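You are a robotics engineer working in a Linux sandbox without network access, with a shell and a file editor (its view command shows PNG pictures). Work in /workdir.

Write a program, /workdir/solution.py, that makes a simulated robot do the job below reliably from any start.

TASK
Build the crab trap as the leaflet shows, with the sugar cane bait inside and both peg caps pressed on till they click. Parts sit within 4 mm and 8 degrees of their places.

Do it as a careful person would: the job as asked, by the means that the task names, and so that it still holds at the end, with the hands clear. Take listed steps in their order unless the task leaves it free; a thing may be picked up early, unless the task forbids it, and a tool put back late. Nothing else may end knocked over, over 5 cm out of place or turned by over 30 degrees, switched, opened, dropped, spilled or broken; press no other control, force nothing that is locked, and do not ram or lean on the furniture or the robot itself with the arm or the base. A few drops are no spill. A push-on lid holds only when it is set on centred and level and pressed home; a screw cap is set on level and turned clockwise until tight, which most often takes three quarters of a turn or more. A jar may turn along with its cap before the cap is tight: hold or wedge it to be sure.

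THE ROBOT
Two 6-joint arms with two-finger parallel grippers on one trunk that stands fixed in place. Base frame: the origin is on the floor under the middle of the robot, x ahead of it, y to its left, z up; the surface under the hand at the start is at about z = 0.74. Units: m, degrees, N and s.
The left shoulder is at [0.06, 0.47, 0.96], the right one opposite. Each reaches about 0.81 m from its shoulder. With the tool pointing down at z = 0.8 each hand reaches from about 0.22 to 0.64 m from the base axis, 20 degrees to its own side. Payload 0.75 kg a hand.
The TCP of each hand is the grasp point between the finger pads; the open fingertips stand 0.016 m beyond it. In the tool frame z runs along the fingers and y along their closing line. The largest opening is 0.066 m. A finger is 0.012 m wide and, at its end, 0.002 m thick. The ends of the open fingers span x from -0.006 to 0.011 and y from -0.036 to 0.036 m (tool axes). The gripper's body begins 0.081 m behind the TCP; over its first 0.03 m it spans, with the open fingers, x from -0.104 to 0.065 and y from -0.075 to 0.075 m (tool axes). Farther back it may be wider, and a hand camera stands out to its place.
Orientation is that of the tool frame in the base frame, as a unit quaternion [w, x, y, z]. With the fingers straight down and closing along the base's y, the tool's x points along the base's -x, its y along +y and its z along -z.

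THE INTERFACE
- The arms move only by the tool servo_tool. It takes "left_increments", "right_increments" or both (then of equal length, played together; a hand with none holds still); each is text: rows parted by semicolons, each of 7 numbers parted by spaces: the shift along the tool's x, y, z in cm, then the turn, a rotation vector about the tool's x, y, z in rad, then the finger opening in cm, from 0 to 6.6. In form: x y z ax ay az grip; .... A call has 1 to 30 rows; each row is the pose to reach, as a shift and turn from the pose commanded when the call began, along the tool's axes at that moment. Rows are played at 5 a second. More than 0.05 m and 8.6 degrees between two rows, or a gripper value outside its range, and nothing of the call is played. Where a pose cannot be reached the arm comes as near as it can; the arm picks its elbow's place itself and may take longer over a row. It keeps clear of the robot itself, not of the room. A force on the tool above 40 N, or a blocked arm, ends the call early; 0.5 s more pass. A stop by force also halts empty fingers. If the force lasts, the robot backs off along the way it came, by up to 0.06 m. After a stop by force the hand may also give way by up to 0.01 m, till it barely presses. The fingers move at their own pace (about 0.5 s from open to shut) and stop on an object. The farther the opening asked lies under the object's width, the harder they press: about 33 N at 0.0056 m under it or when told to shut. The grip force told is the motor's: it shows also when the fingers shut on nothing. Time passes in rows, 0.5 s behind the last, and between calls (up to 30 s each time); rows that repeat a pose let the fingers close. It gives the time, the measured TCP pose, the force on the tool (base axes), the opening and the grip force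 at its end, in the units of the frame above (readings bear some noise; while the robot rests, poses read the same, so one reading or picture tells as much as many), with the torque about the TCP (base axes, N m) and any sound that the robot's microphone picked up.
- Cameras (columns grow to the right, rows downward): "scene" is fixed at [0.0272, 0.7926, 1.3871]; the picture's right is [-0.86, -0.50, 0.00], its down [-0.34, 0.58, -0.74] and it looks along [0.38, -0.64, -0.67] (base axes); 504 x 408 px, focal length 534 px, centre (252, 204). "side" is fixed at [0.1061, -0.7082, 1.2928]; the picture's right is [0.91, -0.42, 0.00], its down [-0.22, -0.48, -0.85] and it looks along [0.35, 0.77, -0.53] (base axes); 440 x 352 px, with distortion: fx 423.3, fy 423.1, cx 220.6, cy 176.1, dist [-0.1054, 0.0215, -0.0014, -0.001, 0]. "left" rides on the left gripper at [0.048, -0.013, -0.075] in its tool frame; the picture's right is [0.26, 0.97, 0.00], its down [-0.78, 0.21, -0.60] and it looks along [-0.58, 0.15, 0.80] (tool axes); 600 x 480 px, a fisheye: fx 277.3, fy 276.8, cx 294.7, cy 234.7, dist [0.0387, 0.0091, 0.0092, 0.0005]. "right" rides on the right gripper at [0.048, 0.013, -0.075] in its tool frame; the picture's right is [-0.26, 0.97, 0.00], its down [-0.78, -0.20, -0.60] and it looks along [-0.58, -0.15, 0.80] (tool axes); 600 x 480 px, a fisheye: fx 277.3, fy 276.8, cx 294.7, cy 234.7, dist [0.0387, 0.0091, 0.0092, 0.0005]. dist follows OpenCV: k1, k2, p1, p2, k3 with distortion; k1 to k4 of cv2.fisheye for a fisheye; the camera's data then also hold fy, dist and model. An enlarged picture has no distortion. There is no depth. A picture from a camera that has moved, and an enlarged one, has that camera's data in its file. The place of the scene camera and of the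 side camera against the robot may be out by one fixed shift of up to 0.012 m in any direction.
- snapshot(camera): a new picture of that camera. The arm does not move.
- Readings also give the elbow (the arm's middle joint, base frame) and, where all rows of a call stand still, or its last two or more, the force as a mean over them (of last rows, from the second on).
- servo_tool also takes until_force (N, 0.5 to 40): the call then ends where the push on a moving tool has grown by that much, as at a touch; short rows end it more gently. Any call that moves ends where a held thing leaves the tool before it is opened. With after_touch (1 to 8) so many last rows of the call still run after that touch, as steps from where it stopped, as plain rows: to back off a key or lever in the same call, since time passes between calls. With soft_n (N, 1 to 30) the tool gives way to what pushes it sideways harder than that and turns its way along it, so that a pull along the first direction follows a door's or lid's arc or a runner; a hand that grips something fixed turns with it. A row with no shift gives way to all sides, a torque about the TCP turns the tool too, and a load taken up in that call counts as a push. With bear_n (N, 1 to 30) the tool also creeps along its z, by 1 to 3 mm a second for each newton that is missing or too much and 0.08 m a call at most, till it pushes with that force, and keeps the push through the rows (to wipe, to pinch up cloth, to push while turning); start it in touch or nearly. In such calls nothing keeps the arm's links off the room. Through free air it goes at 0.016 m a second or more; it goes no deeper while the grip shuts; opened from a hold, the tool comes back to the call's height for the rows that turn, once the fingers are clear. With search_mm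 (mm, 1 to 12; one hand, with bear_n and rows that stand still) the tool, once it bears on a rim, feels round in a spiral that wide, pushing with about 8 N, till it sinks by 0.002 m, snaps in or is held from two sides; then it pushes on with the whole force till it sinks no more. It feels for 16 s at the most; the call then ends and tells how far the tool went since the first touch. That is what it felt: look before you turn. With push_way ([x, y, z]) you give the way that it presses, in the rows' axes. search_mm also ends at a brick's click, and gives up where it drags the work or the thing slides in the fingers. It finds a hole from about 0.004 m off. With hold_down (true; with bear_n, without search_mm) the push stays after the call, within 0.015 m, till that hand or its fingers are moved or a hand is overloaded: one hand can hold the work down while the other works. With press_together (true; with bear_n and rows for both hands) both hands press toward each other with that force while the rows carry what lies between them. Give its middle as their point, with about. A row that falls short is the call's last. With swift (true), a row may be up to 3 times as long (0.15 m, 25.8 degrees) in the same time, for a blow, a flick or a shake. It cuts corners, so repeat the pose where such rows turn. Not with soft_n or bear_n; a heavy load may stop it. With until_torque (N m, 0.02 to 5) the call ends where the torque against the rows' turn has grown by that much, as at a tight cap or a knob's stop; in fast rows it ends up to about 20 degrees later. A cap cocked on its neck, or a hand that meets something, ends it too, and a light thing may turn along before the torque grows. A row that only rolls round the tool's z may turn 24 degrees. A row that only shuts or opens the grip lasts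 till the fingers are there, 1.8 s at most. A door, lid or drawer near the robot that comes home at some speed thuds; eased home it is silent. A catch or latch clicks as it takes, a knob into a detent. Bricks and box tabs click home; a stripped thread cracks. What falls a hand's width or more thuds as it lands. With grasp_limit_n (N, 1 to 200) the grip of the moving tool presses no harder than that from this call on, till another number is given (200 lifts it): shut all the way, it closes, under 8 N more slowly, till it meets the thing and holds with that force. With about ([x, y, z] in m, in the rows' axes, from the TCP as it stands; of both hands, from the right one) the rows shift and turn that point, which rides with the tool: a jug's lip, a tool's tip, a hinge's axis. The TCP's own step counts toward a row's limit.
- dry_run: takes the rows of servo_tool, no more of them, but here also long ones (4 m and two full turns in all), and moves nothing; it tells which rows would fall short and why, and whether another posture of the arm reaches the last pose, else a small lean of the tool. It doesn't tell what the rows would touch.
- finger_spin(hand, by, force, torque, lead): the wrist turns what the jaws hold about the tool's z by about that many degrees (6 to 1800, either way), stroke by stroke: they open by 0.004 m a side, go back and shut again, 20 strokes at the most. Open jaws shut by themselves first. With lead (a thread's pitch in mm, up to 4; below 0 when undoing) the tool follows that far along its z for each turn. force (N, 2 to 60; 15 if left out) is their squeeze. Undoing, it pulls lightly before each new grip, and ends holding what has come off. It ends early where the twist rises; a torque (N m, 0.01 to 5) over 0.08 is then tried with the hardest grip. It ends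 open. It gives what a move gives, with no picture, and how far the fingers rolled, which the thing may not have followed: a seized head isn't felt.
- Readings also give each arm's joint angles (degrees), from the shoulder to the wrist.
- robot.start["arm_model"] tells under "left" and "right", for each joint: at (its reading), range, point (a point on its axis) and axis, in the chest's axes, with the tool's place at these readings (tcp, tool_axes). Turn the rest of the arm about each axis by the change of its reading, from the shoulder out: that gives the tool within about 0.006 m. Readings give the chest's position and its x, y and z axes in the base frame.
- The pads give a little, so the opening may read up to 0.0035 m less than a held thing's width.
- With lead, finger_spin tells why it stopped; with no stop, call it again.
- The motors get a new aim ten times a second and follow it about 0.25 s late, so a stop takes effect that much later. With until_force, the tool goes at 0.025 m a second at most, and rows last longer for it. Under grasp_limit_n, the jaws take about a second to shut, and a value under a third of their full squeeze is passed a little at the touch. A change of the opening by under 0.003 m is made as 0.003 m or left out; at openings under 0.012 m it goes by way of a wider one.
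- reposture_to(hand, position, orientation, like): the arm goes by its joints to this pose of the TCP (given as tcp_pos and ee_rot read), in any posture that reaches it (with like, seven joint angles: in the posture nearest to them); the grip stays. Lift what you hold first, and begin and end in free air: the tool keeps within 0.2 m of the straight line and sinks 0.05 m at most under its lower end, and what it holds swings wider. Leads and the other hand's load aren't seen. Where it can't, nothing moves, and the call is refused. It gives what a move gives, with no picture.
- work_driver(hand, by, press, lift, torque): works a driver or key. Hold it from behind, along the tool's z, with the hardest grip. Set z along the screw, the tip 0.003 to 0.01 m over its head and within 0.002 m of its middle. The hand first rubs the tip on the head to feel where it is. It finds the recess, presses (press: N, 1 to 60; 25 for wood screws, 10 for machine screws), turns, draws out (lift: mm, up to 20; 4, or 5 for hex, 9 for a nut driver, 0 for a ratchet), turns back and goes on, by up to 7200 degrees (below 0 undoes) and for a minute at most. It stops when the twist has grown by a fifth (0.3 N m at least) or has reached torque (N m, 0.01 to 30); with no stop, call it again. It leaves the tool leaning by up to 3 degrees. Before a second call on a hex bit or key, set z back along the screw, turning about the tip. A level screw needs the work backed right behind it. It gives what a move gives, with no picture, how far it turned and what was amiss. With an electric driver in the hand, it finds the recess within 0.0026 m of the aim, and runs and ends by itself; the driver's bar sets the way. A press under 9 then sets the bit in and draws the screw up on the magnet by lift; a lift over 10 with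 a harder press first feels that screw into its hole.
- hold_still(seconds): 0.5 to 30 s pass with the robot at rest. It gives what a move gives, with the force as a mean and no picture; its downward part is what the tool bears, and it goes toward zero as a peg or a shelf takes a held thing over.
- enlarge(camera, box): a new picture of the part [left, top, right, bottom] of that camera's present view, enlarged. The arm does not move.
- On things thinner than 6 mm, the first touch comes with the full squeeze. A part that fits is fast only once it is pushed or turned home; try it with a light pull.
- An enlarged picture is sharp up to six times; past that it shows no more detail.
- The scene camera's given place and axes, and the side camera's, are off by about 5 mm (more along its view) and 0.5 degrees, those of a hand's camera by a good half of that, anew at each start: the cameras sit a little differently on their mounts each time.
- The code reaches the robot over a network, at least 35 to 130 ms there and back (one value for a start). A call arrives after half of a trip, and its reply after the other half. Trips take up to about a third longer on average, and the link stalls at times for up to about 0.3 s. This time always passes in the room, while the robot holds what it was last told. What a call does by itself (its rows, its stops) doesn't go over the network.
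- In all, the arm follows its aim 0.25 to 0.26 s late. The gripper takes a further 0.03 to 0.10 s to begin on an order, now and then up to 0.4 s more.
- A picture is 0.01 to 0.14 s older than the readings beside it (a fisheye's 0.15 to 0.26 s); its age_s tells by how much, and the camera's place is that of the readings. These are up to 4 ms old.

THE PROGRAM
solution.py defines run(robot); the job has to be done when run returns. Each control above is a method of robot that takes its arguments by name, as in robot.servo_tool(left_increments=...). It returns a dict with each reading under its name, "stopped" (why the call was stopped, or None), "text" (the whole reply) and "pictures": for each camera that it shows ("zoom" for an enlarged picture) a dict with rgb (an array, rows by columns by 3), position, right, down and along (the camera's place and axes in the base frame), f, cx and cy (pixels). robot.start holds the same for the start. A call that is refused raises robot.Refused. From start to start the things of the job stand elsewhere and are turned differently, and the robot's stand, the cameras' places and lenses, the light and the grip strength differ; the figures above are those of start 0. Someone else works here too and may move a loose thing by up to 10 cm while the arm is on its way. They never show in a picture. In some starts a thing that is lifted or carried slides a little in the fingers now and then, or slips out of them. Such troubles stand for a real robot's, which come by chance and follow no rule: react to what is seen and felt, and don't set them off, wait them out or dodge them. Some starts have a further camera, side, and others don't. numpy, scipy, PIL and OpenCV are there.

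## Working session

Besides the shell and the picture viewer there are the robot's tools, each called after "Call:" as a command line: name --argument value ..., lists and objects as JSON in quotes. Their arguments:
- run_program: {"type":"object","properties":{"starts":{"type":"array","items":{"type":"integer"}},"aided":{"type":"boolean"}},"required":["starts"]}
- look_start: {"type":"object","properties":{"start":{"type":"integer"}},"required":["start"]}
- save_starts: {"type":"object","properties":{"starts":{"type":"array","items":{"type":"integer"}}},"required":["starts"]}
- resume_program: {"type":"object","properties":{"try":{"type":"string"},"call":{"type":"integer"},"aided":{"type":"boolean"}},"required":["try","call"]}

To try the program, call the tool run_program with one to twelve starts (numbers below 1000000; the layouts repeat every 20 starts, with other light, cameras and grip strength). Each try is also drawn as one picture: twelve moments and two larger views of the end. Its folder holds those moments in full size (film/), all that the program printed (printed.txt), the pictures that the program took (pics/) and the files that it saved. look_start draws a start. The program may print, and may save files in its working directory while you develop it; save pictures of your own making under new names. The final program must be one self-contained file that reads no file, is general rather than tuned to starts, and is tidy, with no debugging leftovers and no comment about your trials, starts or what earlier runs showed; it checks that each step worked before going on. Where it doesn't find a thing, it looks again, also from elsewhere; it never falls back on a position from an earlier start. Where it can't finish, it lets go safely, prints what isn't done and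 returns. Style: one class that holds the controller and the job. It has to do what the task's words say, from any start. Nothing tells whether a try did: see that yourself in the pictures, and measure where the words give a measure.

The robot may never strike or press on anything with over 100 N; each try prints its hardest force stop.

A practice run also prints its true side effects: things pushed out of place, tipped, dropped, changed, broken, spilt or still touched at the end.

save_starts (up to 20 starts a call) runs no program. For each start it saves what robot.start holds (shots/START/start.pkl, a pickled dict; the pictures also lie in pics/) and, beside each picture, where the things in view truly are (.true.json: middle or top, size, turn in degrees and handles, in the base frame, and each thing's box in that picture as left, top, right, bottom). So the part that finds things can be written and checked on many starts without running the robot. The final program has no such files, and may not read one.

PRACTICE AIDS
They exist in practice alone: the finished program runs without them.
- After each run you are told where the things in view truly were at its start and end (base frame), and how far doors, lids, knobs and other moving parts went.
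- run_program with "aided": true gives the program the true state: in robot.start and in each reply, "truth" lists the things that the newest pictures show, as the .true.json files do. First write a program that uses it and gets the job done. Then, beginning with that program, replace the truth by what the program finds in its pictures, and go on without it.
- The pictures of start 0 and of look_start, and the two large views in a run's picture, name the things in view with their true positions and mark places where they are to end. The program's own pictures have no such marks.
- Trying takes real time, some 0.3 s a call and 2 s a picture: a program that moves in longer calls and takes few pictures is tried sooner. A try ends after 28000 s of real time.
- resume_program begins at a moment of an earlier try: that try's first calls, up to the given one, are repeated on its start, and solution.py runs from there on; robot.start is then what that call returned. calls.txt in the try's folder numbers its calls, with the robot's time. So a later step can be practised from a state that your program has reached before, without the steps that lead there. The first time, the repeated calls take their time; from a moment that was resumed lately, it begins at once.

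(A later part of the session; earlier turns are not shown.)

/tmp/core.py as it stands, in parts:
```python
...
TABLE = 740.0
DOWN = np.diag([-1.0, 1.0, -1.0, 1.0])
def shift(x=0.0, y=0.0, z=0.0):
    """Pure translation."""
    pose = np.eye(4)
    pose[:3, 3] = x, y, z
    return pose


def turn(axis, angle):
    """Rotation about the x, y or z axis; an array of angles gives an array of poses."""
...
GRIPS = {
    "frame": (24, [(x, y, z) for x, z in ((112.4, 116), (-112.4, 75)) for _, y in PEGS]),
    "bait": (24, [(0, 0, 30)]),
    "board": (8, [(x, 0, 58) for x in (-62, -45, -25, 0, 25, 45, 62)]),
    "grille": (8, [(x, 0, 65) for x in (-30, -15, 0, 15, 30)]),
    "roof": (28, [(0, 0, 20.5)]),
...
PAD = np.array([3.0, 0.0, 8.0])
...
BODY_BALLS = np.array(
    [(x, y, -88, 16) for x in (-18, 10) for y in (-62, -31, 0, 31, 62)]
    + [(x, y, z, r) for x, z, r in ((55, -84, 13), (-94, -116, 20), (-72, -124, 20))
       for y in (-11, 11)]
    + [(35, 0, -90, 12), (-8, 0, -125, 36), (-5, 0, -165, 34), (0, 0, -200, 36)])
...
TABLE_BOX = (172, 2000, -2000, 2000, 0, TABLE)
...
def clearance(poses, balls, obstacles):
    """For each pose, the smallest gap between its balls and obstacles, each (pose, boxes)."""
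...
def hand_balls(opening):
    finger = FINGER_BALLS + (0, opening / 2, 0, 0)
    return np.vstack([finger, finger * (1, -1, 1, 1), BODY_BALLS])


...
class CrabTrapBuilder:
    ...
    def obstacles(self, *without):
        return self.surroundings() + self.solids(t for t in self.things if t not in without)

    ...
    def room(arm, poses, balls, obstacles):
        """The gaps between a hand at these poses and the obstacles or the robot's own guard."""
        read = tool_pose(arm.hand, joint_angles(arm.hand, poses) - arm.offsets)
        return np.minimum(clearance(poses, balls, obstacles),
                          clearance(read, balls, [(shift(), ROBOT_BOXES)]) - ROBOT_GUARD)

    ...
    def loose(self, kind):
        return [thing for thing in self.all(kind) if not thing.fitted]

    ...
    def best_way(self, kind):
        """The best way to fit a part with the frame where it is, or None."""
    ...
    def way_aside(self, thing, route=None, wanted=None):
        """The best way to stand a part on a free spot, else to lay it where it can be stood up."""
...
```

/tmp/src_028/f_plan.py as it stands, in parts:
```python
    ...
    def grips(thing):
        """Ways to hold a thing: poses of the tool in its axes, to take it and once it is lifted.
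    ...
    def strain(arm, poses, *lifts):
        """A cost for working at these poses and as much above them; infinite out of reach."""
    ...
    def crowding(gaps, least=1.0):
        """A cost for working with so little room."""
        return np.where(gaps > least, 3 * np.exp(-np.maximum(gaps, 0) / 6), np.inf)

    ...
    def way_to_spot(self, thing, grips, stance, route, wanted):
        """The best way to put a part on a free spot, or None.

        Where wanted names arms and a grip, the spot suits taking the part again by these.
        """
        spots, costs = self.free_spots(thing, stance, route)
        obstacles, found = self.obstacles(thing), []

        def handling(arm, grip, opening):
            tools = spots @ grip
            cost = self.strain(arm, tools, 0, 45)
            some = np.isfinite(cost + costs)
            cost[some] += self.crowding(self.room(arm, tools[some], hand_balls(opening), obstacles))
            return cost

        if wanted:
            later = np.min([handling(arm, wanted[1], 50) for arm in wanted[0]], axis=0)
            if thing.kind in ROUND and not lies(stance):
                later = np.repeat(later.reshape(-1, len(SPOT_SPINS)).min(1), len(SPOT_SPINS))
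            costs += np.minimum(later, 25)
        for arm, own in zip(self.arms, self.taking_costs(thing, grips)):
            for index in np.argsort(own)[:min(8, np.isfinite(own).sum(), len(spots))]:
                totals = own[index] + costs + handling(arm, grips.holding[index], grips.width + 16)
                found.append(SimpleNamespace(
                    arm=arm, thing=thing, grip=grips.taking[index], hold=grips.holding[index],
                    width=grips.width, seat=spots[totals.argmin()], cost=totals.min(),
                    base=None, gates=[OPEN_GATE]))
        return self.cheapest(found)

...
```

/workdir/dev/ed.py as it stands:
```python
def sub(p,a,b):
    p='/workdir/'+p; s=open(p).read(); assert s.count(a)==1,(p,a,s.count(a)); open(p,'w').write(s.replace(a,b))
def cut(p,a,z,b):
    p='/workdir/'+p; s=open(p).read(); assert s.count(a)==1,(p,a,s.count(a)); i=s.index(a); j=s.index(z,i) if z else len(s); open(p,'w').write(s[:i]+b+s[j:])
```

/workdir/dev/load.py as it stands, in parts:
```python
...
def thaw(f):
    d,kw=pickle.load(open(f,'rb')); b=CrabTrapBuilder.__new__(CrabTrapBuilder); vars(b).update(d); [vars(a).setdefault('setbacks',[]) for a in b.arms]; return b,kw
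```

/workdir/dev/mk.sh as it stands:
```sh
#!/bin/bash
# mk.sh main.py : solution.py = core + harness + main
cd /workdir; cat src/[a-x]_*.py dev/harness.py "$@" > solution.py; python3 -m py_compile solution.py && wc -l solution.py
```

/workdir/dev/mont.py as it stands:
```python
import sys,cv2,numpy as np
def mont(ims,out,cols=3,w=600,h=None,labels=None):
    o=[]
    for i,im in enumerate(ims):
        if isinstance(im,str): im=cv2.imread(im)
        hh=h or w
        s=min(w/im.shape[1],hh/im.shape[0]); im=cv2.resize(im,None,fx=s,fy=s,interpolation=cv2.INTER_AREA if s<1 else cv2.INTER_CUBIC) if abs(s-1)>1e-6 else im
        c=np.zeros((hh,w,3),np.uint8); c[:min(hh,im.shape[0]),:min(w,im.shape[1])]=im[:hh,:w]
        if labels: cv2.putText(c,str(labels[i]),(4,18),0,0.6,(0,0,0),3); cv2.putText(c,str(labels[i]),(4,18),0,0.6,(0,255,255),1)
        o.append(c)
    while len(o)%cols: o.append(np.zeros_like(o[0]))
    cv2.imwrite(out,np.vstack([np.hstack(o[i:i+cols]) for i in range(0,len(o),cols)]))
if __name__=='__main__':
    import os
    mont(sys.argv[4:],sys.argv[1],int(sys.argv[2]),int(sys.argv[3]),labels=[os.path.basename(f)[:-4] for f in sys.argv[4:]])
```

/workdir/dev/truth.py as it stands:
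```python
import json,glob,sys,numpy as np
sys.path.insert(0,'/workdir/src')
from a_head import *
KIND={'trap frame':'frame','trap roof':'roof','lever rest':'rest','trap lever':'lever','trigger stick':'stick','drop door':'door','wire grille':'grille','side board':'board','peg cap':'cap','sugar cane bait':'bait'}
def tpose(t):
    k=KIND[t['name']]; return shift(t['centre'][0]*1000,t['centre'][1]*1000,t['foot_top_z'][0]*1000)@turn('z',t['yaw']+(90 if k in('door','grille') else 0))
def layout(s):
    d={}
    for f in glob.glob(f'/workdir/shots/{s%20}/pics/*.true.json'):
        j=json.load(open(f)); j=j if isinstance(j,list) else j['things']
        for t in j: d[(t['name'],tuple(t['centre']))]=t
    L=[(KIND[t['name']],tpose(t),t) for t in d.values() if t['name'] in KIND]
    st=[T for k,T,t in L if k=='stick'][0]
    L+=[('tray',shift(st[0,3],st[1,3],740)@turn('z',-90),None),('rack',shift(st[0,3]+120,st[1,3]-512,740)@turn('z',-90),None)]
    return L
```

```bash
cd /workdir && cat src/h_hand.py src/y_run.py; cat dev/m7.py
```

```text
    # ---- Handling ----

    def confirm(self, arm, thing, afresh=False):
        """Looks, and makes sure that a thing stands about as it was thought to."""
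        before, view = thing.pose, self.view(arm)
        if not self.study(view, [thing], [thing] * afresh)[0]:
            raise Trouble(f"the {thing.kind} is not where it was", thing)
        if lies(thing.pose) and thing.kind in ROUND and self.shows_hole(view, thing):
            thing.pose = thing.pose @ thing.shape.reversed
        change = difference(thing.pose, before)
        if length(change[:3]) > 22 or length(change[3:]) > 0.3:
            raise Trouble(f"the {thing.kind} stands otherwise than it seemed")

    def close_on(self, arm, thing, grip, width, gently=False):
        """Brings the open fingers round a thing and shuts them on it."""
        arm.span, pose = width, self.where(thing) @ grip
        self.make_way(arm)
        self.travel(arm, shift(z=self.headroom(arm, pose, 55)) @ pose, width + APPROACH)
        self.doubt(thing, (2, 2, 0, 0, 0, 1))
        self.confirm(arm, thing, afresh=thing.kind not in PLATES)
        self.glide(arm, self.where(thing) @ grip, 10)
        self.confirm(arm, thing)
        self.settle(arm, self.where(thing) @ grip)
        self.grip(arm, 0, 4, grasp_limit_n=8 if gently else 200)
        if not -3.5 < arm.width - width < (9 if gently else 3.5):
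            raise self.setback(arm, f"the fingers did not shut on the {thing.kind}", thing)

    @staticmethod
    def holds(arm):
        return arm.held is not None and arm.width > arm.span - 4

    def headroom(self, arm, pose, wanted):
        """How far, up to the wanted height, the tool can rise straight from a pose."""
        lifts = np.linspace(wanted, min(wanted, 10), 10)
        q = joint_angles(arm.hand, np.array([shift(z=lift) @ pose for lift in lifts]))
        return lifts[np.argmax(np.r_[q[:-1, 2] > 22, True])]

    def withdraw(self, arm, height):
        """Lifts the tool straight up."""
        pose = self.where(arm.tool)
        self.glide(arm, shift(z=self.headroom(arm, pose, height)) @ pose, 10, rest=2)

    def take(self, way):
        """Picks a part up. The pads centre it and square it up; the rest stays as it was seen.

        A hand that leans grips gently until the part is free, so as not to wedge it.
        """
        arm, thing, leans = way.arm, way.thing, not np.allclose(way.grip, way.hold)
        self.close_on(arm, thing, way.grip, way.width, gently=leans)
        found = inverse(way.grip) @ inverse(self.where(thing)) @ self.where(arm.tool)
        twist = difference(inverse(shift(*-PAD) @ found @ shift(*PAD)), shift())
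        self.note("took", twist)
        pose = twisted(shift(*PAD), twist * (1, 0, 1, 0, 1, 0)) @ shift(*-PAD) @ inverse(way.hold)
        arm.held, thing.home = thing, thing.pose
        self.attach(thing, arm.tool, pose, (0.7, 0.15, 0.7, 0.4, 0.5, 0.3), PAD)
        self.withdraw(arm, 36)
        if leans:
            self.grip(arm, 3.1, grasp_limit_n=200)

    def relax(self, arm):
        """Takes the load off the tool."""
        arm.slide = np.zeros(6)
        self.follow(arm, [arm.q + arm.offsets])

    def let_go(self, arm):
        self.grip(arm, arm.span + 12)
        arm.held = None

    # ---- Fitting ----

    def target(self, way, gate):
        """The axes of a way's base, shifted by as much as the gate's host is off its own seat."""
        point, pose = way.seat[:3, 3] + (gate.x, 0, gate.rim), self.where(way.base)
        for host in self.all(gate.host):
            pose = pose @ shift(*apply(host.pose @ inverse(host.seat), point) - point)
        return pose

    def offset(self, way, gate):
        """How far the part's point that meets a gate is from its seat, in the base's axes."""
        point = way.seat[:3, 3] + (gate.x, 0, 0)
        placed = inverse(self.target(way, gate)) @ self.where(way.thing)
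        return apply(placed @ inverse(way.seat), point) - point

    def aim(self, way, gate, height):
        """The tool's pose that holds the part on its way in, at this height above its seat."""
        detour = DETOURS.get(way.thing.kind) if way.base in self.all("frame") else None
        aside = np.interp(height, *detour) if detour else 0.0
        return self.target(way, gate) @ shift(aside, 0, height) @ way.seat @ inverse(way.thing.pose)

    def swayed(self, way, gate, height, sway):
        """That pose with the part swung aside at the gate, by the wrist alone."""
        tool = self.aim(way, gate, height)
        base = self.target(way, gate) @ shift(*way.seat[:3, 3] + (0, 0, height))
        wrist = apply(tool, (0, 0, -WRIST_TO_TCP))
        lever, sway = apply(base, (gate.x, 0, 0)) - wrist, base[:3, :2] @ sway
        axis = unit(apply(base, (gate.pivot, 0, 0)) - wrist if gate.pivot else np.cross(lever, sway))
        angle = sway @ sway / (np.cross(axis, lever) @ sway + 1e-9)
        return twisted(shift(*wrist), np.r_[0, 0, 0, axis * angle]) @ shift(*-wrist) @ tool

    def rub(self, way, gate):
        """Lowers the part through a gate, lightly and from side to side, until the hand sinks."""
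        height = min(self.offset(way, gate)[2], gate.rim + 3)
        for sway in gate.sways:
            now = self.offset(way, gate)[2]
            if now < gate.rim - 5:
                return
            height = max(height - 1.3, now - 3.5)
            self.follow(way.arm, [self.angles(way.arm, self.swayed(way, gate, height, sway))])
            self.note("rub", way, gate, height - gate.rim, sway)

    def call_helper(self, way):
        """Brings the idle hand's camera to where it sees the held part's gates from the side."""
        arm, helper = way.arm, self.other(way.arm)
        point = np.mean([way.seat[:3, 3] + (gate.x, 0, gate.rim) for gate in way.gates], axis=0)
        point = apply(self.where(way.base), point)
        x, y, _ = point - SHOULDERS[helper.hand]
        limbs = (self.limbs(arm, arm.q + arm.offsets)
                 + self.limbs(arm, self.angles(arm, self.aim(way, way.gates[-1], 0))))
        for _, pose in self.vantage([helper], point, 280, 45, np.degrees(np.arctan2(y, x)), limbs):
            with contextlib.suppress(Trouble):
                self.travel(helper, pose, 66)
                way.eyes = [helper, arm]

    def observe(self, way, *sought):
        """Looks with each camera that is on a way; a thing is seen if one of them sees it."""
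        found = zip(*[self.look(arm, *sought) for arm in way.eyes])
        return [True if True in seen else seen[-1] for seen in found]

    def watch(self, way, touched):
        """Looks at the held part and at what it goes into, which a touch may have shifted."""
        arm, thing, share = way.arm, way.thing, 1.0 if touched else 0.2
        hosts = [host for gate in way.gates for host in self.all(gate.host)]
        frames = [frame for frame in self.all("frame") if frame is way.base]
        if not self.holds(arm):
            raise Trouble(f"the {thing.kind} slipped out of the fingers")
        self.doubt(thing, share * np.array((0.3, 0.05, 0.3, 0.1, 2, 0.1)), pivot=PAD)
        for frame in frames:
            self.doubt(frame, share * np.array((1, 1, 0, 0, 0, 0.5)))
        for host in hosts:
            self.doubt(host, share * np.full(6, 0.3))
        held, *others = self.observe(way, thing, *frames, *hosts)
        if held is False:
            self.doubt(thing, (8, 0.3, 8, 1, 15, 1), pivot=PAD)
            held, *others = self.observe(way, thing, *frames, *hosts)
        self.note("off", way)
        if frames and others[0] is False and way.tries < 2:
            raise Trouble("the frame is not where it was", way.base)

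    def passed(self, way, gate):
        x, y, z = self.offset(way, gate)
        return gate is OPEN_GATE or z < gate.rim - 3 and max(abs(x), abs(y)) < 5

    def lower(self, way, gate, height, pace):
        """Lowers the part along its way in."""
        heights = np.linspace(self.offset(way, gate)[2], height, 12)[1:]
        poses = np.array([self.where(way.arm.tool)] + [self.aim(way, gate, h) for h in heights])
        self.follow(way.arm, self.paced(way.arm, self.angles(way.arm, poses), pace))

    def thread(self, way):
        """Leads the held part through its gates, with a look before and after each."""
        arm, gates, felt, way.eyes = way.arm, way.gates, None, [way.arm]
        above = self.aim(way, gates[0], gates[0].rim)
        self.travel(arm, shift(z=self.headroom(arm, above, 22)) @ above)
        if way.base:
            self.call_helper(way)
        for _ in range(5 + 4 * len(gates)):
            self.watch(way, felt is not None)
            gate = next((gate for gate in gates if not self.passed(way, gate)), None)
            if gate is None:
                return
            aside, gap = length(self.offset(way, gate)[:2]), self.offset(way, gate)[2] - gate.rim
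            ready = gap < 14 and aside < (12 if gap > 2 else 3)
            felt = gate if ready and felt is not gate else None
            if felt and gap > 2:
                self.lower(way, gate, gate.rim + 4, 2)
                self.settle(arm, self.aim(way, gate, gate.rim + 4), 0.8, tries=3)
            if felt:
                self.rub(way, gate)
                continue
            if gap < 6:
                self.withdraw(arm, 7 - gap)
            if aside > 15:
                self.travel(arm, self.aim(way, gate, gate.rim + 12))
            else:
                self.lower(way, gate, gate.rim + 9, 4)
        raise self.setback(arm, f"the {way.thing.kind} does not go in")

    def sink(self, way):
        """Lowers a threaded part until it is seated or goes no farther."""
        gate, before = way.gates[-1], np.inf
        while 0.8 < (now := self.offset(way, gate)[2]) < before - 1:
            self.lower(way, gate, now - 30 if now > 36 else -1.5, 5)
            before = now

    def centre(self, way):
        """Shifts a seated part to the middle of its play."""
        for _ in range(3):
            if length(self.offset(way, MIDDLE)[:2]) < 0.9:
                return
            self.settle(way.arm, self.aim(way, MIDDLE, 0.3), 0.5, tries=3)
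            self.watch(way, True)
        self.note("centre", self.offset(way, MIDDLE))

    def press(self, way):
        """Presses a cap ever harder, toward the inside of the frame's foot; tells if it clicked."""
        arm = way.arm
        q, point = arm.q + arm.offsets, self.where(way.thing)[:3, 3]
        push = unit(apply(way.base.pose, way.seat[:3, 3] * (0.9, 0.8, 0)) - point)
        bend = np.degrees(push @ jacobian(arm.hand, q, point)[:3] / 1000 / JOINT_STIFFNESS)
        arm.slide = np.clip(10 * bend, -1, 1)
        for force in range(6, 43, 6):
            stopped = self.send(arm, [self.commanded(arm, q + force * bend)] * 2)
            self.note("press", way, force, force * bend, arm.q + arm.offsets - q)
            if self.clicked() or stopped:
                break
        self.send(arm, [self.commanded(arm, q)] * 2)
        return self.clicked()

    def clicked(self):
        """Whether a cap has been heard to click, and not to pop off again."""
        return max(self.heard.rfind("snap"), self.heard.rfind("click")) > self.heard.rfind("pop")

    @staticmethod
    def snaps(way):
        return way.thing.kind == "cap" and way.base is not None

    def seat(self, way):
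        """Brings the held part home, and makes sure that it is there."""
        gate, self.heard = way.gates[-1], ""
        self.thread(way)
        for attempt in range(3):
            if attempt:
                self.rub(way, SimpleNamespace(**{**vars(gate), "rim": self.offset(way, gate)[2] - 1}))
            self.sink(way)
            if self.snaps(way) and self.press(way):
                return
            self.watch(way, True)
            if not self.snaps(way) and all(self.offset(way, gate)[2] < 3.5 for gate in way.gates):
                return
        raise self.setback(way.arm, f"the {way.thing.kind} does not go home")

    def release(self, way):
        """Lets a seated part go and lifts the hand clear. A cap is not eased off before that."""
        arm, thing = way.arm, way.thing
        pose = self.where(way.base) @ way.seat
        pose[:2, 3] = self.where(thing)[:2, 3]
        if not self.snaps(way):
            self.relax(arm)
        self.let_go(arm)
        if way.base in self.all("frame"):
            thing.fitted, thing.seat = True, way.seat
            self.attach(thing, way.base, way.seat, (0.7, 0.7, 0.3, 0.3, 0.3, 0.5))
            self.doubt(way.base, (1, 1, 0, 0, 0, 0.5))
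        else:
            self.attach(thing, None, pose, (3, 3, 0.05, 0.02, 0.02, 3))
        self.withdraw(arm, 60)

    def carry(self, way):
        """Takes a part and seats it. Where that fails it tries anew, while the grip is good."""
        arm, thing = way.arm, way.thing
        self.take(way)
        for way.tries in range(3):
            try:
                self.seat(way)
                if way.base and thing.kind in CENTRED:
                    self.centre(way)
                return self.release(way)
            except Trouble as trouble:
                self.note("trouble", trouble)
                if not self.holds(arm):
                    raise
                self.lift_out(way)
                if way.tries == 2 or length(difference(thing.pose @ way.hold, shift())[3:]) > 0.25:
                    raise
                if trouble.lost:
                    self.seek(trouble.lost)
                self.make_way(arm)

    def lift_out(self, way):
        """Draws the held part back through its gates, if it has come that far."""
        x, y, z = self.offset(way, way.gates[0])
        if np.hypot(x, y) < 40:
            self.withdraw(way.arm, max(10, way.gates[0].rim + 15 - z))

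    def set_aside(self, thing, **aims):
        """Puts a part on a free spot of the bench."""
        way = self.way_aside(thing, **aims)
        thing.relays += 1
        if way is None:
            raise Trouble(f"there is no free spot for the {thing.kind}")
        self.note("aside", thing.kind, way.arm.hand, way.seat[:2, 3], way.cost)
        self.carry(way)
        self.confirm(way.arm, thing, afresh=True)

    def put_back(self, arm):
        """Returns the part in a hand to where it was taken from."""
        thing = arm.held
        gate = HOME_GATES.get(thing.kind, OPEN_GATE)
        base = None if gate is OPEN_GATE else self.all("rack" if thing.kind in PLATES else "tray")[0]
        way = SimpleNamespace(arm=arm, thing=thing, base=base, gates=[gate], tries=0,
                              seat=inverse(self.where(base)) @ thing.home)
        self.make_way(arm)
        try:
            self.seat(way)
        except Trouble:
            if not self.holds(arm) or length(self.offset(way, gate)) > gate.rim + 12:
                raise
        self.release(way)

    # ---- The job ----

    def prepare(self, steps):
        """Gives a way to fit the next part, once the frame and the part stand right for it."""
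        for thing in self.loose(steps[0]):
            if thing.misses > 2:
                self.seek(thing)
        way = self.best_way(steps[0])
        if way is None or way.cost > 20 or len(steps) == len(STEPS) - 1 and not self.slid:
            self.slid = True
            self.slide_frame(steps)
            way = self.best_way(steps[0])
        while way and way.relay:
            self.set_aside(way.thing, wanted=([way.arm], way.grip))
            way = self.best_way(steps[0])
        if way is None:
            raise Trouble(f"the {steps[0]} is out of reach", self.loose(steps[0])[0])
        return way

    def fit_part(self, way):
        """Fits a part, and checks that it has stayed in its seat."""
        thing = way.thing
        self.note("way", way)
        self.carry(way)
        seen = self.observe(way, way.base, thing)[1]
        self.note("placed", way, seen)
        if not (seen and self.in_seat(thing)):
            seen = self.inspect(thing) or seen
        if seen is False or not self.in_seat(thing) or self.snaps(way) and not self.clicked():
            thing.fitted = False
            self.attach(thing, None, self.where(thing), (2, 2, 2, 2, 2, 2))
            raise Trouble(f"the {thing.kind} has not stayed in its seat", None if seen else thing)

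    @staticmethod
    def in_seat(part):
        """Whether a fitted part is thought to be at its place, with no end of it raised."""
        middle = part.shape.middle
        points = middle + np.outer((0, -0.5, 0.5), part.shape.size * (1, 0, 0))
        errors = apply(part.pose, points) - apply(part.seat, points)
        return length(errors[0]) < 4 and errors[:, 2].max() < 5

    def inspect(self, part):
        """Looks at a fitted part from several sides, until it shows in its seat; tells if seen."""
        seen = False
        for tilt, spin in ((35, 45), (35, -45), (10, 0)):
            for view in self.lookout(apply(self.where(part), part.shape.middle), 260, tilt, spin):
                self.doubt(part, (0.7, 0.7, 0.7, 0.5, 0.5, 0.5))
                seen = self.study(view, [part.parent, part])[1] or seen
            if seen and self.in_seat(part):
                break
        return seen

    def free_hands(self):
        """Puts back what the hands hold and lifts them clear; gives a part that has fallen."""
        fallen = None
        for arm in self.arms:
            if self.holds(arm):
                self.put_back(arm)
                continue
            if arm.held:
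                fallen, arm.held = arm.held, None
                self.attach(fallen, None, level(self.where(fallen), TABLE), (9, 9, 0.05, 0.02, 0.02, 9))
            if self.where(arm.tool)[2, 3] < TABLE + 200:
                self.grip(arm, max(arm.opening, arm.width + 12))
                self.withdraw(arm, 45)
        return fallen

    def steps_left(self):
        fitted = [thing.kind for thing in self.things if thing.fitted]
        return [kind for i, kind in enumerate(STEPS) if STEPS[:i].count(kind) >= fitted.count(kind)]

    def do_step(self):
        """Does the next step, trying anew after each trouble."""
        steps, lost = self.steps_left(), None
        for attempt in range(8):
            try:
                if attempt:
                    lost = self.free_hands() or lost
                if lost:
                    self.seek(lost)
                lost = None
                if steps == self.steps_left():
                    self.fit_part(self.prepare(steps))
                return
            except Trouble as trouble:
                self.note("trouble", trouble)
                lost = trouble.lost or lost
                if attempt == 7:
                    raise

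    def check_trap(self):
        """Looks at the finished trap from two sides; gives the parts that have left their seats."""
        frame, *parts = self.trap()
        for part in parts:
            self.doubt(part, (0.5, 0.5, 0.5, 0.3, 0.3, 0.3))
        for spin in (50, -50):
            for view in self.lookout(apply(frame.pose, (0, 0, 100)), 330, 40, spin):
                self.study(view, [frame, *parts])
        self.note("final", parts)
        return [part.kind for part in parts if not self.in_seat(part)]

    def build(self):
        """Does the whole job, or as much of it as can be done."""
        try:
            for arm in self.arms:
                self.calibrate_mount(self.view(arm, self.robot.start["pictures"][arm.hand]))
            self.survey()
            while self.steps_left():
                self.do_step()
            amiss = self.check_trap()
            print(f"Not in place: {', '.join(amiss)}." if amiss else "The crab trap is built.")
        except (Trouble, self.robot.Refused) as trouble:
            print(f"Stopped, because {trouble}. Not fitted: {', '.join(self.steps_left())}.")
            with contextlib.suppress(Trouble, self.robot.Refused):
                self.free_hands()
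        with contextlib.suppress(Trouble, self.robot.Refused):
            self.make_way(None)

def run(robot):
    CrabTrapBuilder(robot).build()
def main(b):
    b.build()
```

```bash
cd /workdir && ls runs | tail -8; ls runs/028* | head -20; cat dev/load.py; cat dev/s.sh; ls dev; cat dev/harness.py | head -150
```

```text
028_start92
028_start93
028_start95
028_start97
028_start98
028_start99
029_start98
030_start98
runs/028_start106:
calls.pkl
calls.txt
film
film.png
fits.pkl
look_0005.jpg
look_0007.jpg
look_0010.jpg
look_0013.jpg
look_0015.jpg
look_0017.jpg
look_0019.jpg
look_0024.jpg
look_0026.jpg
look_0036.jpg
look_0039.jpg
look_0043.jpg
look_0045.jpg
look_0047.jpg
import sys,types,glob
sys.path.insert(0,'/workdir/dev')
import numpy as np, cv2, pickle, json, time
np.set_printoptions(suppress=True,linewidth=180,precision=2)
src=''.join(open(f).read() for f in sorted(glob.glob('/workdir/src/[a-y]_*.py')))
open('/tmp/core.py','w').write(src); sys.path.insert(0,'/tmp')
from core import *
import core
from truth import layout,tpose,KIND
from mont import mont
def pic(f):
    d=json.load(open(f[:-4]+'.json')); d={k:np.array(v) if isinstance(v,list) else v for k,v in d.items()}; d['rgb']=cv2.imread(f)[...,::-1].copy(); return d
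def start(s): return pickle.load(open(f'/workdir/shots/{s}/start.pkl','rb'))
def draw(b,view,z=1):
    im=cv2.resize(np.clip(view.image*1.2,0,255).astype(np.uint8)[...,::-1],None,fx=z,fy=z,interpolation=cv2.INTER_CUBIC)
    for t in b.things:
        P,D=b.outline(view,[t],b.where(t))
        for u in project(view,apply(inverse(b.where(view.arm.camera)),P)): cv2.circle(im,tuple((((u+.5)*z-.5)*16).astype(int)),int(9*z**.5),(255,255,0),-1,cv2.LINE_AA,4)
    return im
def thaw(f):
    d,kw=pickle.load(open(f,'rb')); b=CrabTrapBuilder.__new__(CrabTrapBuilder); vars(b).update(d); [vars(a).setdefault('setbacks',[]) for a in b.arms]; return b,kw
#!/bin/bash
# s.sh RUN START : short log on few lines
python3 /workdir/dev/sum.py $1 $2 | grep -v 'dragged\|SURVEY\|FOUND\|CPU\|   \[[0-9]*\] ! servo_tool  stopped' | python3 -c "
import sys,re
out=[]
for l in sys.stdin:
    l=l.strip()
    m=re.match(r'\[(\d+)\] REVIEW (\w+) \[(.*?)\]',l)
    if m:
        v=[abs(float(x)) for x in m.group(3).split()]
        if max(v[:3])<10 and max(v[3:])<.3: continue
    l=re.sub(r'ROUTE (\d+) .*',r'R\1',l); l=re.sub(r'the commanded pose.*','',l)
    if l.startswith('=='): out.append('\n')
    out.append(l[:${3:-130}]+' |')
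print(' '.join(out))
"
L.sh
again.py
basic.py
basic2.py
c0.py
cad.py
calls.py
data6.py
ed.py
errs.py
final.py
finger.pkl
finger0.py
finger1.py
fit6.pkl
fit6.py
fr2.py
fric.py
geo.py
harness.py
jl.py
kin.py
kp.py
load.py
m1.py
m10.py
m2.py
m3.py
m4.py
m5.py
m6.py
m7.py
m8.py
m9.py
mk.sh
mont.py
p.sh
parts.py
reach.py
replay.py
s.sh
showlog.py
smoke.py
sum.py
survey.py
t_bait.py
t_base.py
t_bevel.py
t_body.py
t_crop.py
t_find.py
t_find.sh
t_hit.py
t_near.py
t_paint.py
t_plan.py
t_plan.sh
t_stiff.py
t_track.py
t_wb.py
tmp.pkl
truth.py
world.py


# ======== development harness ========
import pickle, time, traceback
np.set_printoptions(suppress=True, linewidth=200, precision=2)
KIND={'trap frame':'frame','trap roof':'roof','lever rest':'rest','trap lever':'lever','trigger stick':'stick','drop door':'door','wire grille':'grille','side board':'board','peg cap':'cap','sugar cane bait':'bait'}
DEG=np.array([1,1,1,57.3,57.3,57.3])
def tpose(t):
    k=KIND[t['name']]; return shift(t['centre'][0]*1000,t['centre'][1]*1000,t['foot_top_z'][0]*1000)@turn('z',t['yaw']+(90 if k in('door','grille') else 0))
def V(a,n=1): return '['+' '.join('%g'%(round(float(x),n)+0.) for x in np.ravel(a))+']'
class Spy:
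    def __init__(s,r): s.r=r; s.start=r.start; s.n=0; s.Refused=r.Refused; s.log=[]; s.truth=r.start.get('truth'); s.seen={}; s.keep()
    def keep(s):
        for u in s.truth or []: s.seen[u['name'],tuple(np.round(u['centre'],2))]=u
    def __getattr__(s,name):
        def call(**kw):
            s.n+=1; out=getattr(s.r,name)(**kw)
            s.log.append((name,kw,{k:({c:{a:b for a,b in p.items() if a!='rgb'} for c,p in v.items()} if k=='pictures' else v) for k,v in out.items()}))
            if 'truth' in out and name=='snapshot': s.truth=out['truth']; s.keep()
            if out.get('heard') or out.get('stopped'): print('[%d] !'%s.n,name,out.get('heard') or '',out.get('stopped') or '',flush=True)
            return out
        return call
class Dev(CrabTrapBuilder):
    out=[]; verbose=False; dumps=[]
    def say(s,*a): print('[%d]'%s.robot.n,*a,flush=True)
    def true_of(s,t):
        c=apply(s.where(t),t.shape.middle); L=[u for u in s.robot.truth or [] if KIND.get(u['name'])==t.kind]
        if L: u=min(L,key=lambda u:length(np.array(u['centre'])*1000-c)); return np.array(u['centre'])*1000-c,u
    def note(s,tag,*a):
        if tag in('fit','wider'):
            v,g,f=a; t=g[0]; name=('trap' if len(g)>1 else t.kind)
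            if f and tag=='wider': s.out.append('(w %d %.2f/%.0f)'%(f.count,f.edges,f.surprise))
            elif f and (t.kind in('frame','fingers') or t in (v.arm.held,s.other(v.arm).held) or not s.convincing(f) or f.edges<.68 and t in s.sought): s.out.append('%s %d %.2f/%.1f/%.0f%s'%(name,f.count,f.edges,f.colour,f.surprise,'' if s.convincing(f) else '!!'))
            if f: s.fits.append((s.robot.n,tag,name,t is v.arm.held,f.count,f.edges,f.colour,f.surprise))
        elif tag=='look':
            v=a[0]; extra=''
            if v.arm.held or s.other(v.arm).held:
                t=v.arm.held or s.other(v.arm).held; extra='| slid '+V(difference(shift(*-PAD)@t.pose@inverse(s.hold0)@shift(*PAD),shift())[[0,2,4]]*(1,1,57.3))
                e=s.true_of(t); fe=s.true_of(s.all('frame')[0])
                if e and fe: extra+=' err '+V(s.all('frame')[0].pose[:3,:3].T@(e[0]-fe[0]))
            s.say('LOOK',v.arm.hand[0],' '.join(s.out),extra); s.out.clear()
            im=cv2.resize(np.clip(v.image*1.2,0,255).astype(np.uint8)[:450,:,::-1],None,fx=1.5,fy=1.5,interpolation=cv2.INTER_CUBIC)
            for t in s.things:
                for u in project(v,apply(inverse(s.where(v.arm.camera)),s.outline(v,[t],s.where(t))[0])): cv2.circle(im,tuple((((u+.5)*1.5-.5)*16).astype(int)),10,(0,255,0) if t is v.arm.held else (255,255,0),-1,cv2.LINE_AA,4)
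            cv2.imwrite('look_%04d.jpg'%s.robot.n,im)
            s.dumps.append(dict(n=s.robot.n,hand=v.arm.hand,cam=s.where(v.arm.camera),tool=s.where(v.arm.tool),width=v.arm.width,things=[(t.kind,s.where(t),t is v.arm.held) for t in s.things],truth=s.robot.truth))
        elif tag=='travel':
            if a[2]>10: s.freeze('travel',goal=s.lastgoal,hand=a[0].hand)
            if a[2]>4: s.say('  travel',a[0].hand,'try',a[1],'lack %.1f'%a[2],V(a[3]))
        elif tag=='spot':
            v,t,fits=a; s.out.append('<%s %s>'%(t.kind,' '.join('%.2f/%d%s'%(f.merit,f.count,'L'*int(f.pose[2,2]<.5)) for f in fits[:2]))) if fits else None
        elif tag=='survey':
            s.note('look',a[0]); s.say('SURVEY missing',s.missing())
            if not s.missing(): s.report()
        elif tag=='dragged':
            arm,goal,hold,first=a; fr=s.all('frame')[0]; e=s.true_of(fr)
            s.say('  dragged',V(fr.pose[:2,3],0),'%.0f'%heading(fr.pose),'astray %.0f'%s.astray(fr.pose,goal),'twist %.1f'%heading(hold@inverse(first)),V(hold[:2,3]-first[:2,3]),'F',V(s.reply[arm.hand+'_force'],0))
        elif tag=='way':
            w=a[0]; s.say('WAY',w.thing.kind,w.arm.hand,'%.0f'%w.cost,'grip',V(w.grip[:3,3],0),V(w.grip[:3,2],2))
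        elif tag=='trouble': s.say('TROUBLE',a[0]); s.freeze('trouble')
        elif tag=='rub':
            w,g,h,sw=a; s.say('  rub %.1f'%h,V(sw),'at',V(s.offset(w,g)-(0,0,g.rim)),'F',V(s.reply[w.arm.hand+'_force'],0))
        elif tag=='off':
            w=a[0]; s.say('  off',V(difference(inverse(s.where(w.base))@s.where(w.thing),w.seat)*DEG))
        elif tag=='placed':
            w=a[0]; e=s.true_of(w.thing); fe=s.true_of(s.all('frame')[0])
            s.say('PLACED',w.thing.kind,a[1],V(difference(w.thing.pose,w.seat)*DEG),'err '+V(e[0]-fe[0]) if e and fe else '','%.0fs'%s.reply['time'])
        elif tag=='press':
            w,f,b,dq=a; s.say('  press',f,'bend',V(b),'moved',V(dq),'F',V(s.reply[w.arm.hand+'_force'],0),V(s.offset(w,GATES['cap'][0])))
        elif tag=='final':
            s.say('FINAL',*['%s%s'%(p.kind,V(difference(p.pose,p.seat)*DEG)) for p in a[0] if abs(difference(p.pose,p.seat)*DEG).max()>2])
        elif tag=='took': s.say('took',V(a[0]*DEG))
        else: s.say(tag.upper(),*[V(x) if isinstance(x,np.ndarray) else '%.2f'%x if isinstance(x,float) else x for x in a])
    def free_way(s,arm,goal,balls):
        s.lastgoal=goal; return super().free_way(arm,goal,balls)
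    def freeze(s,tag,**kw):
        import sys,types
        m=sys.modules.setdefault('core',types.ModuleType('core')); m.Node=Node; Node.__module__='core'
        pickle.dump(({k:v for k,v in vars(s).items() if k not in('robot','reply')},kw),open('%s_%04d.pkl'%(tag,s.robot.n),'wb'))
    def prepare(s,steps):
        s.freeze('step',steps=list(steps)); return super().prepare(steps)
    fits=[]; sought=()
    def study(s,v,sought=(),afresh=()):
        s.sought=sought; return super().study(v,sought,afresh)
    def report(s):
        out=[]
        for t in s.things:
            c=apply(s.where(t),t.shape.middle); L=[u for u in s.robot.seen.values() if KIND.get(u['name'])==t.kind]
            if L:
                u=min(L,key=lambda u:length(np.array(u['centre'])*1000-c)); e=np.array(u['centre'])*1000-c
                dy=0 if t.kind in ROUND else (heading(tpose(u))-heading(t.pose)+180)%360-180
                if t.kind in PLATES+('rest',): dy=(dy+90)%180-90
                if length(e)>9 or abs(dy)>6 or (u['tilt']>45)!=(t.pose[2,2]<.5): out.append('%s %s %.0f tilt %d/%.0f'%(t.kind,V(e,0),dy,u['tilt'],np.degrees(np.arccos(t.pose[2,2]))))
        s.say('FOUND',' | '.join(out) or 'all near truth')
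    def attach(s,t,parent,pose,*a):
        if parent is not None and any(parent is m.tool for m in s.arms): s.hold0=pose.copy()
        super().attach(t,parent,pose,*a)
    def from_truth(s):
        st=s.robot.start
        for t in st['truth']:
            if t['name'] in KIND: s.doubt(s.new_thing(KIND[t['name']],tpose(t)),(3,3,.05,.02,.02,2))
        p=s.all('stick')[0].pose[:2,3]
        for k,d in(('tray',(0,0)),('rack',(120,-512))): s.doubt(s.new_thing(k,shift(*(p+d),740)@turn('z',-90)),(3,3,.05,.02,.02,1))
        for a in s.arms:
            v=s.view(a,st['pictures'][a.hand]); s.calibrate_mount(v); s.study(v)
def run(robot):
    pickle.dump({k:v for k,v in robot.start.items() if k!='pictures'},open('start.pkl','wb')); b=Dev(Spy(robot)); t0=time.process_time()
    try: main(b)
    except Exception: traceback.print_exc(file=__import__('sys').stdout)
    print('CPU %.0f'%(time.process_time()-t0))
    pickle.dump(b.robot.log,open('calls.pkl','wb')); pickle.dump(b.dumps,open('looks.pkl','wb')); pickle.dump(b.fits,open('fits.pkl','wb')); print('\n'*2500)
```

```bash
cd /workdir && bash dev/s.sh 028 88 160; ls runs/028_start88/*.pkl
```

```text
 == 028_start88 | 17 bait l1 r8 ok | [44] R20 | 73 board r1 r5 r7 ok | [115] R13 | 137 board r2 r7 r9 ok | 181 grille r7 | [183] REVIEW door [-2.2 -11.6 0 0 0 0] 0.98 | [191] REVIEW cap [1.9 -10 0 0 0 0] 0.99 | r6 r7 slid[1.1 2.6 -8.7] ok | 222 roof l3 | [232] REVIEW door [-0.3 13.6 0 0 0 0] 0.95 | r6 ok | 256 cap l4 r6 p6 snap p12 ok | [284] ASIDE cap left [524.2 556.1] 7.10 | [298] ASIDE cap left [524.1 555.9] 6.55 | [312] ASIDE cap left [544.1 532.2] 34.88 | 326 cap l3 r6 p6 snap p12 ok | 355 door r4 r7 ok | 387 rest l3 r5 ok | 413 lever l5 r9 ok | 448 stick l3 r6 r7 ok | [494] FINAL | The crab trap is built. |
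runs/028_start88/calls.pkl
runs/028_start88/fits.pkl
runs/028_start88/looks.pkl
runs/028_start88/start.pkl
runs/028_start88/step_0017.pkl
runs/028_start88/step_0044.pkl
runs/028_start88/step_0115.pkl
runs/028_start88/step_0181.pkl
runs/028_start88/step_0222.pkl
runs/028_start88/step_0256.pkl
runs/028_start88/step_0284.pkl
runs/028_start88/step_0355.pkl
runs/028_start88/step_0387.pkl
runs/028_start88/step_0413.pkl
runs/028_start88/step_0448.pkl
```

```bash
cd /workdir && cat > /tmp/t88.py <<'E'
import sys; sys.path.insert(0,'/workdir/dev')
from load import *
b,kw=thaw('/workdir/runs/028_start88/step_0284.pkl')
for t in b.things: vars(t).setdefault('misses',0)
cap=b.loose('cap')[0]
print(cap.pose)
w=b.best_way('cap'); print(w.arm.hand,w.cost,w.relay); print(w.grip)
slanted = shift(*GRIPS['cap'][1][0]) @ DOWN @ turn("y", -45) @ shift(*-PAD)
tool=shift(400,300,TABLE)@cap.shape.lying@slanted
T=[(shift(),np.array([TABLE_BOX],float))]
for name,balls in (('body',BODY_BALLS),('all50',hand_balls(50)),('all40',hand_balls(40))):
    print(name,clearance(tool[None],balls,T), clearance((shift(400,300,TABLE)@w.grip)[None],balls,T))
wa=b.way_aside(cap,wanted=([w.arm],w.grip)); print(wa.arm.hand,wa.cost,wa.seat)
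cap.pose=wa.seat
w=b.best_way('cap'); print(w.arm.hand,w.cost,w.relay); print(w.grip)
wa=b.way_aside(cap,wanted=([w.arm],w.grip)); print(wa.arm.hand,wa.cost,wa.seat)
cap.pose=wa.seat
w=b.best_way('cap'); print(w.arm.hand,w.cost,w.relay); print(w.grip)
E
python3 /tmp/t88.py
```

```text
[[  0.    -1.     0.01 442.97]
 [ -0.     0.01   1.   551.27]
 [ -1.    -0.    -0.   750.4 ]
 [  0.     0.     0.     1.  ]]
right 10.476573591463803 True
[[-1.   0.   0.   3. ]
 [ 0.   1.   0.   0. ]
 [ 0.   0.  -1.  20.5]
 [ 0.   0.   0.   1. ]]
body [9.49] [60.]
all50 [2.1] [4.5]
all40 [2.1] [4.5]
left 7.103284909886429 [[  0.     0.87   0.5  524.21]
 [ -0.     0.5   -0.87 556.07]
 [ -1.     0.     0.   750.4 ]
 [  0.     0.     0.     1.  ]]
right 10.476573591463803 True
[[-1.   0.   0.   3. ]
 [ 0.   1.   0.   0. ]
 [ 0.   0.  -1.  20.5]
 [ 0.   0.   0.   1. ]]
left 34.88419180493281 [[  0.    -1.     0.   544.18]
 [  1.     0.     0.   532.38]
 [  0.     0.     1.   740.  ]
 [  0.     0.     0.     1.  ]]
left 2.896485542051592 False
[[ 0.   1.   0.  -0. ]
 [ 1.  -0.   0.  -3. ]
 [ 0.   0.  -1.  20.5]
 [ 0.   0.   0.   1. ]]
```

```bash
cd /workdir && python3 - <<'E'
import sys; sys.path.insert(0,'dev')
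from ed import sub
p='src/f_plan.py'
sub(p,'''        def handling(arm, grip, opening):
            tools = spots @ grip
            cost = self.strain(arm, tools, 0, 45)
            some = np.isfinite(cost + costs)
            cost[some] += self.crowding(self.room(arm, tools[some], hand_balls(opening), obstacles))
            return cost

        if wanted:
            later = np.min([handling(arm, wanted[1], 50) for arm in wanted[0]], axis=0)
''','''        def handling(arm, grip, balls):
            tools = spots @ grip
            cost = self.strain(arm, tools, 0, 45)
            some = np.isfinite(cost + costs)
            cost[some] += self.crowding(self.room(arm, tools[some], balls, obstacles))
            return cost

        if wanted:
            roomy = np.vstack([hand_balls(50), BODY_BALLS + (0, 0, 0, 5)])
            later = np.min([handling(arm, wanted[1], roomy) for arm in wanted[0]], axis=0)
''')
sub(p,'''                totals = own[index] + costs + handling(arm, grips.holding[index], grips.width + 16)
''','''                totals = own[index] + costs + handling(arm, grips.holding[index], balls)
''')
sub(p,'''        obstacles, found = self.obstacles(thing), []

        def handling''','''        obstacles, balls, found = self.obstacles(thing), hand_balls(grips.width + 16), []

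        def handling''')
sub(p,'''        def handling(arm, grip, balls):''','''        def handling(arm, grip, hand):''')
sub(p,'''self.room(arm, tools[some], balls, obstacles))
            return cost''','''self.room(arm, tools[some], hand, obstacles))
            return cost''')
E
python3 /tmp/t88.py | tail -22; bash dev/mk.sh dev/m7.py
```

```text
 [ 0.   0.   0.   1. ]]
body [9.49] [60.]
all50 [2.1] [4.5]
all40 [2.1] [4.5]
left 7.240754435729558 [[ -0.     1.    -0.   544.18]
 [ -0.    -0.    -1.   542.38]
 [ -1.     0.     0.   750.4 ]
 [  0.     0.     0.     1.  ]]
right 10.476573591463803 True
[[-1.   0.   0.   3. ]
 [ 0.   1.   0.   0. ]
 [ 0.   0.  -1.  20.5]
 [ 0.   0.   0.   1. ]]
left 34.7813780383032 [[  0.    -1.     0.   544.18]
 [  1.     0.     0.   532.38]
 [  0.     0.     1.   740.  ]
 [  0.     0.     0.     1.  ]]
left 2.896485542051592 False
[[ 0.   1.   0.  -0. ]
 [ 1.  -0.   0.  -3. ]
 [ 0.   0.  -1.  20.5]
 [ 0.   0.   0.   1. ]]
2393 solution.py
```

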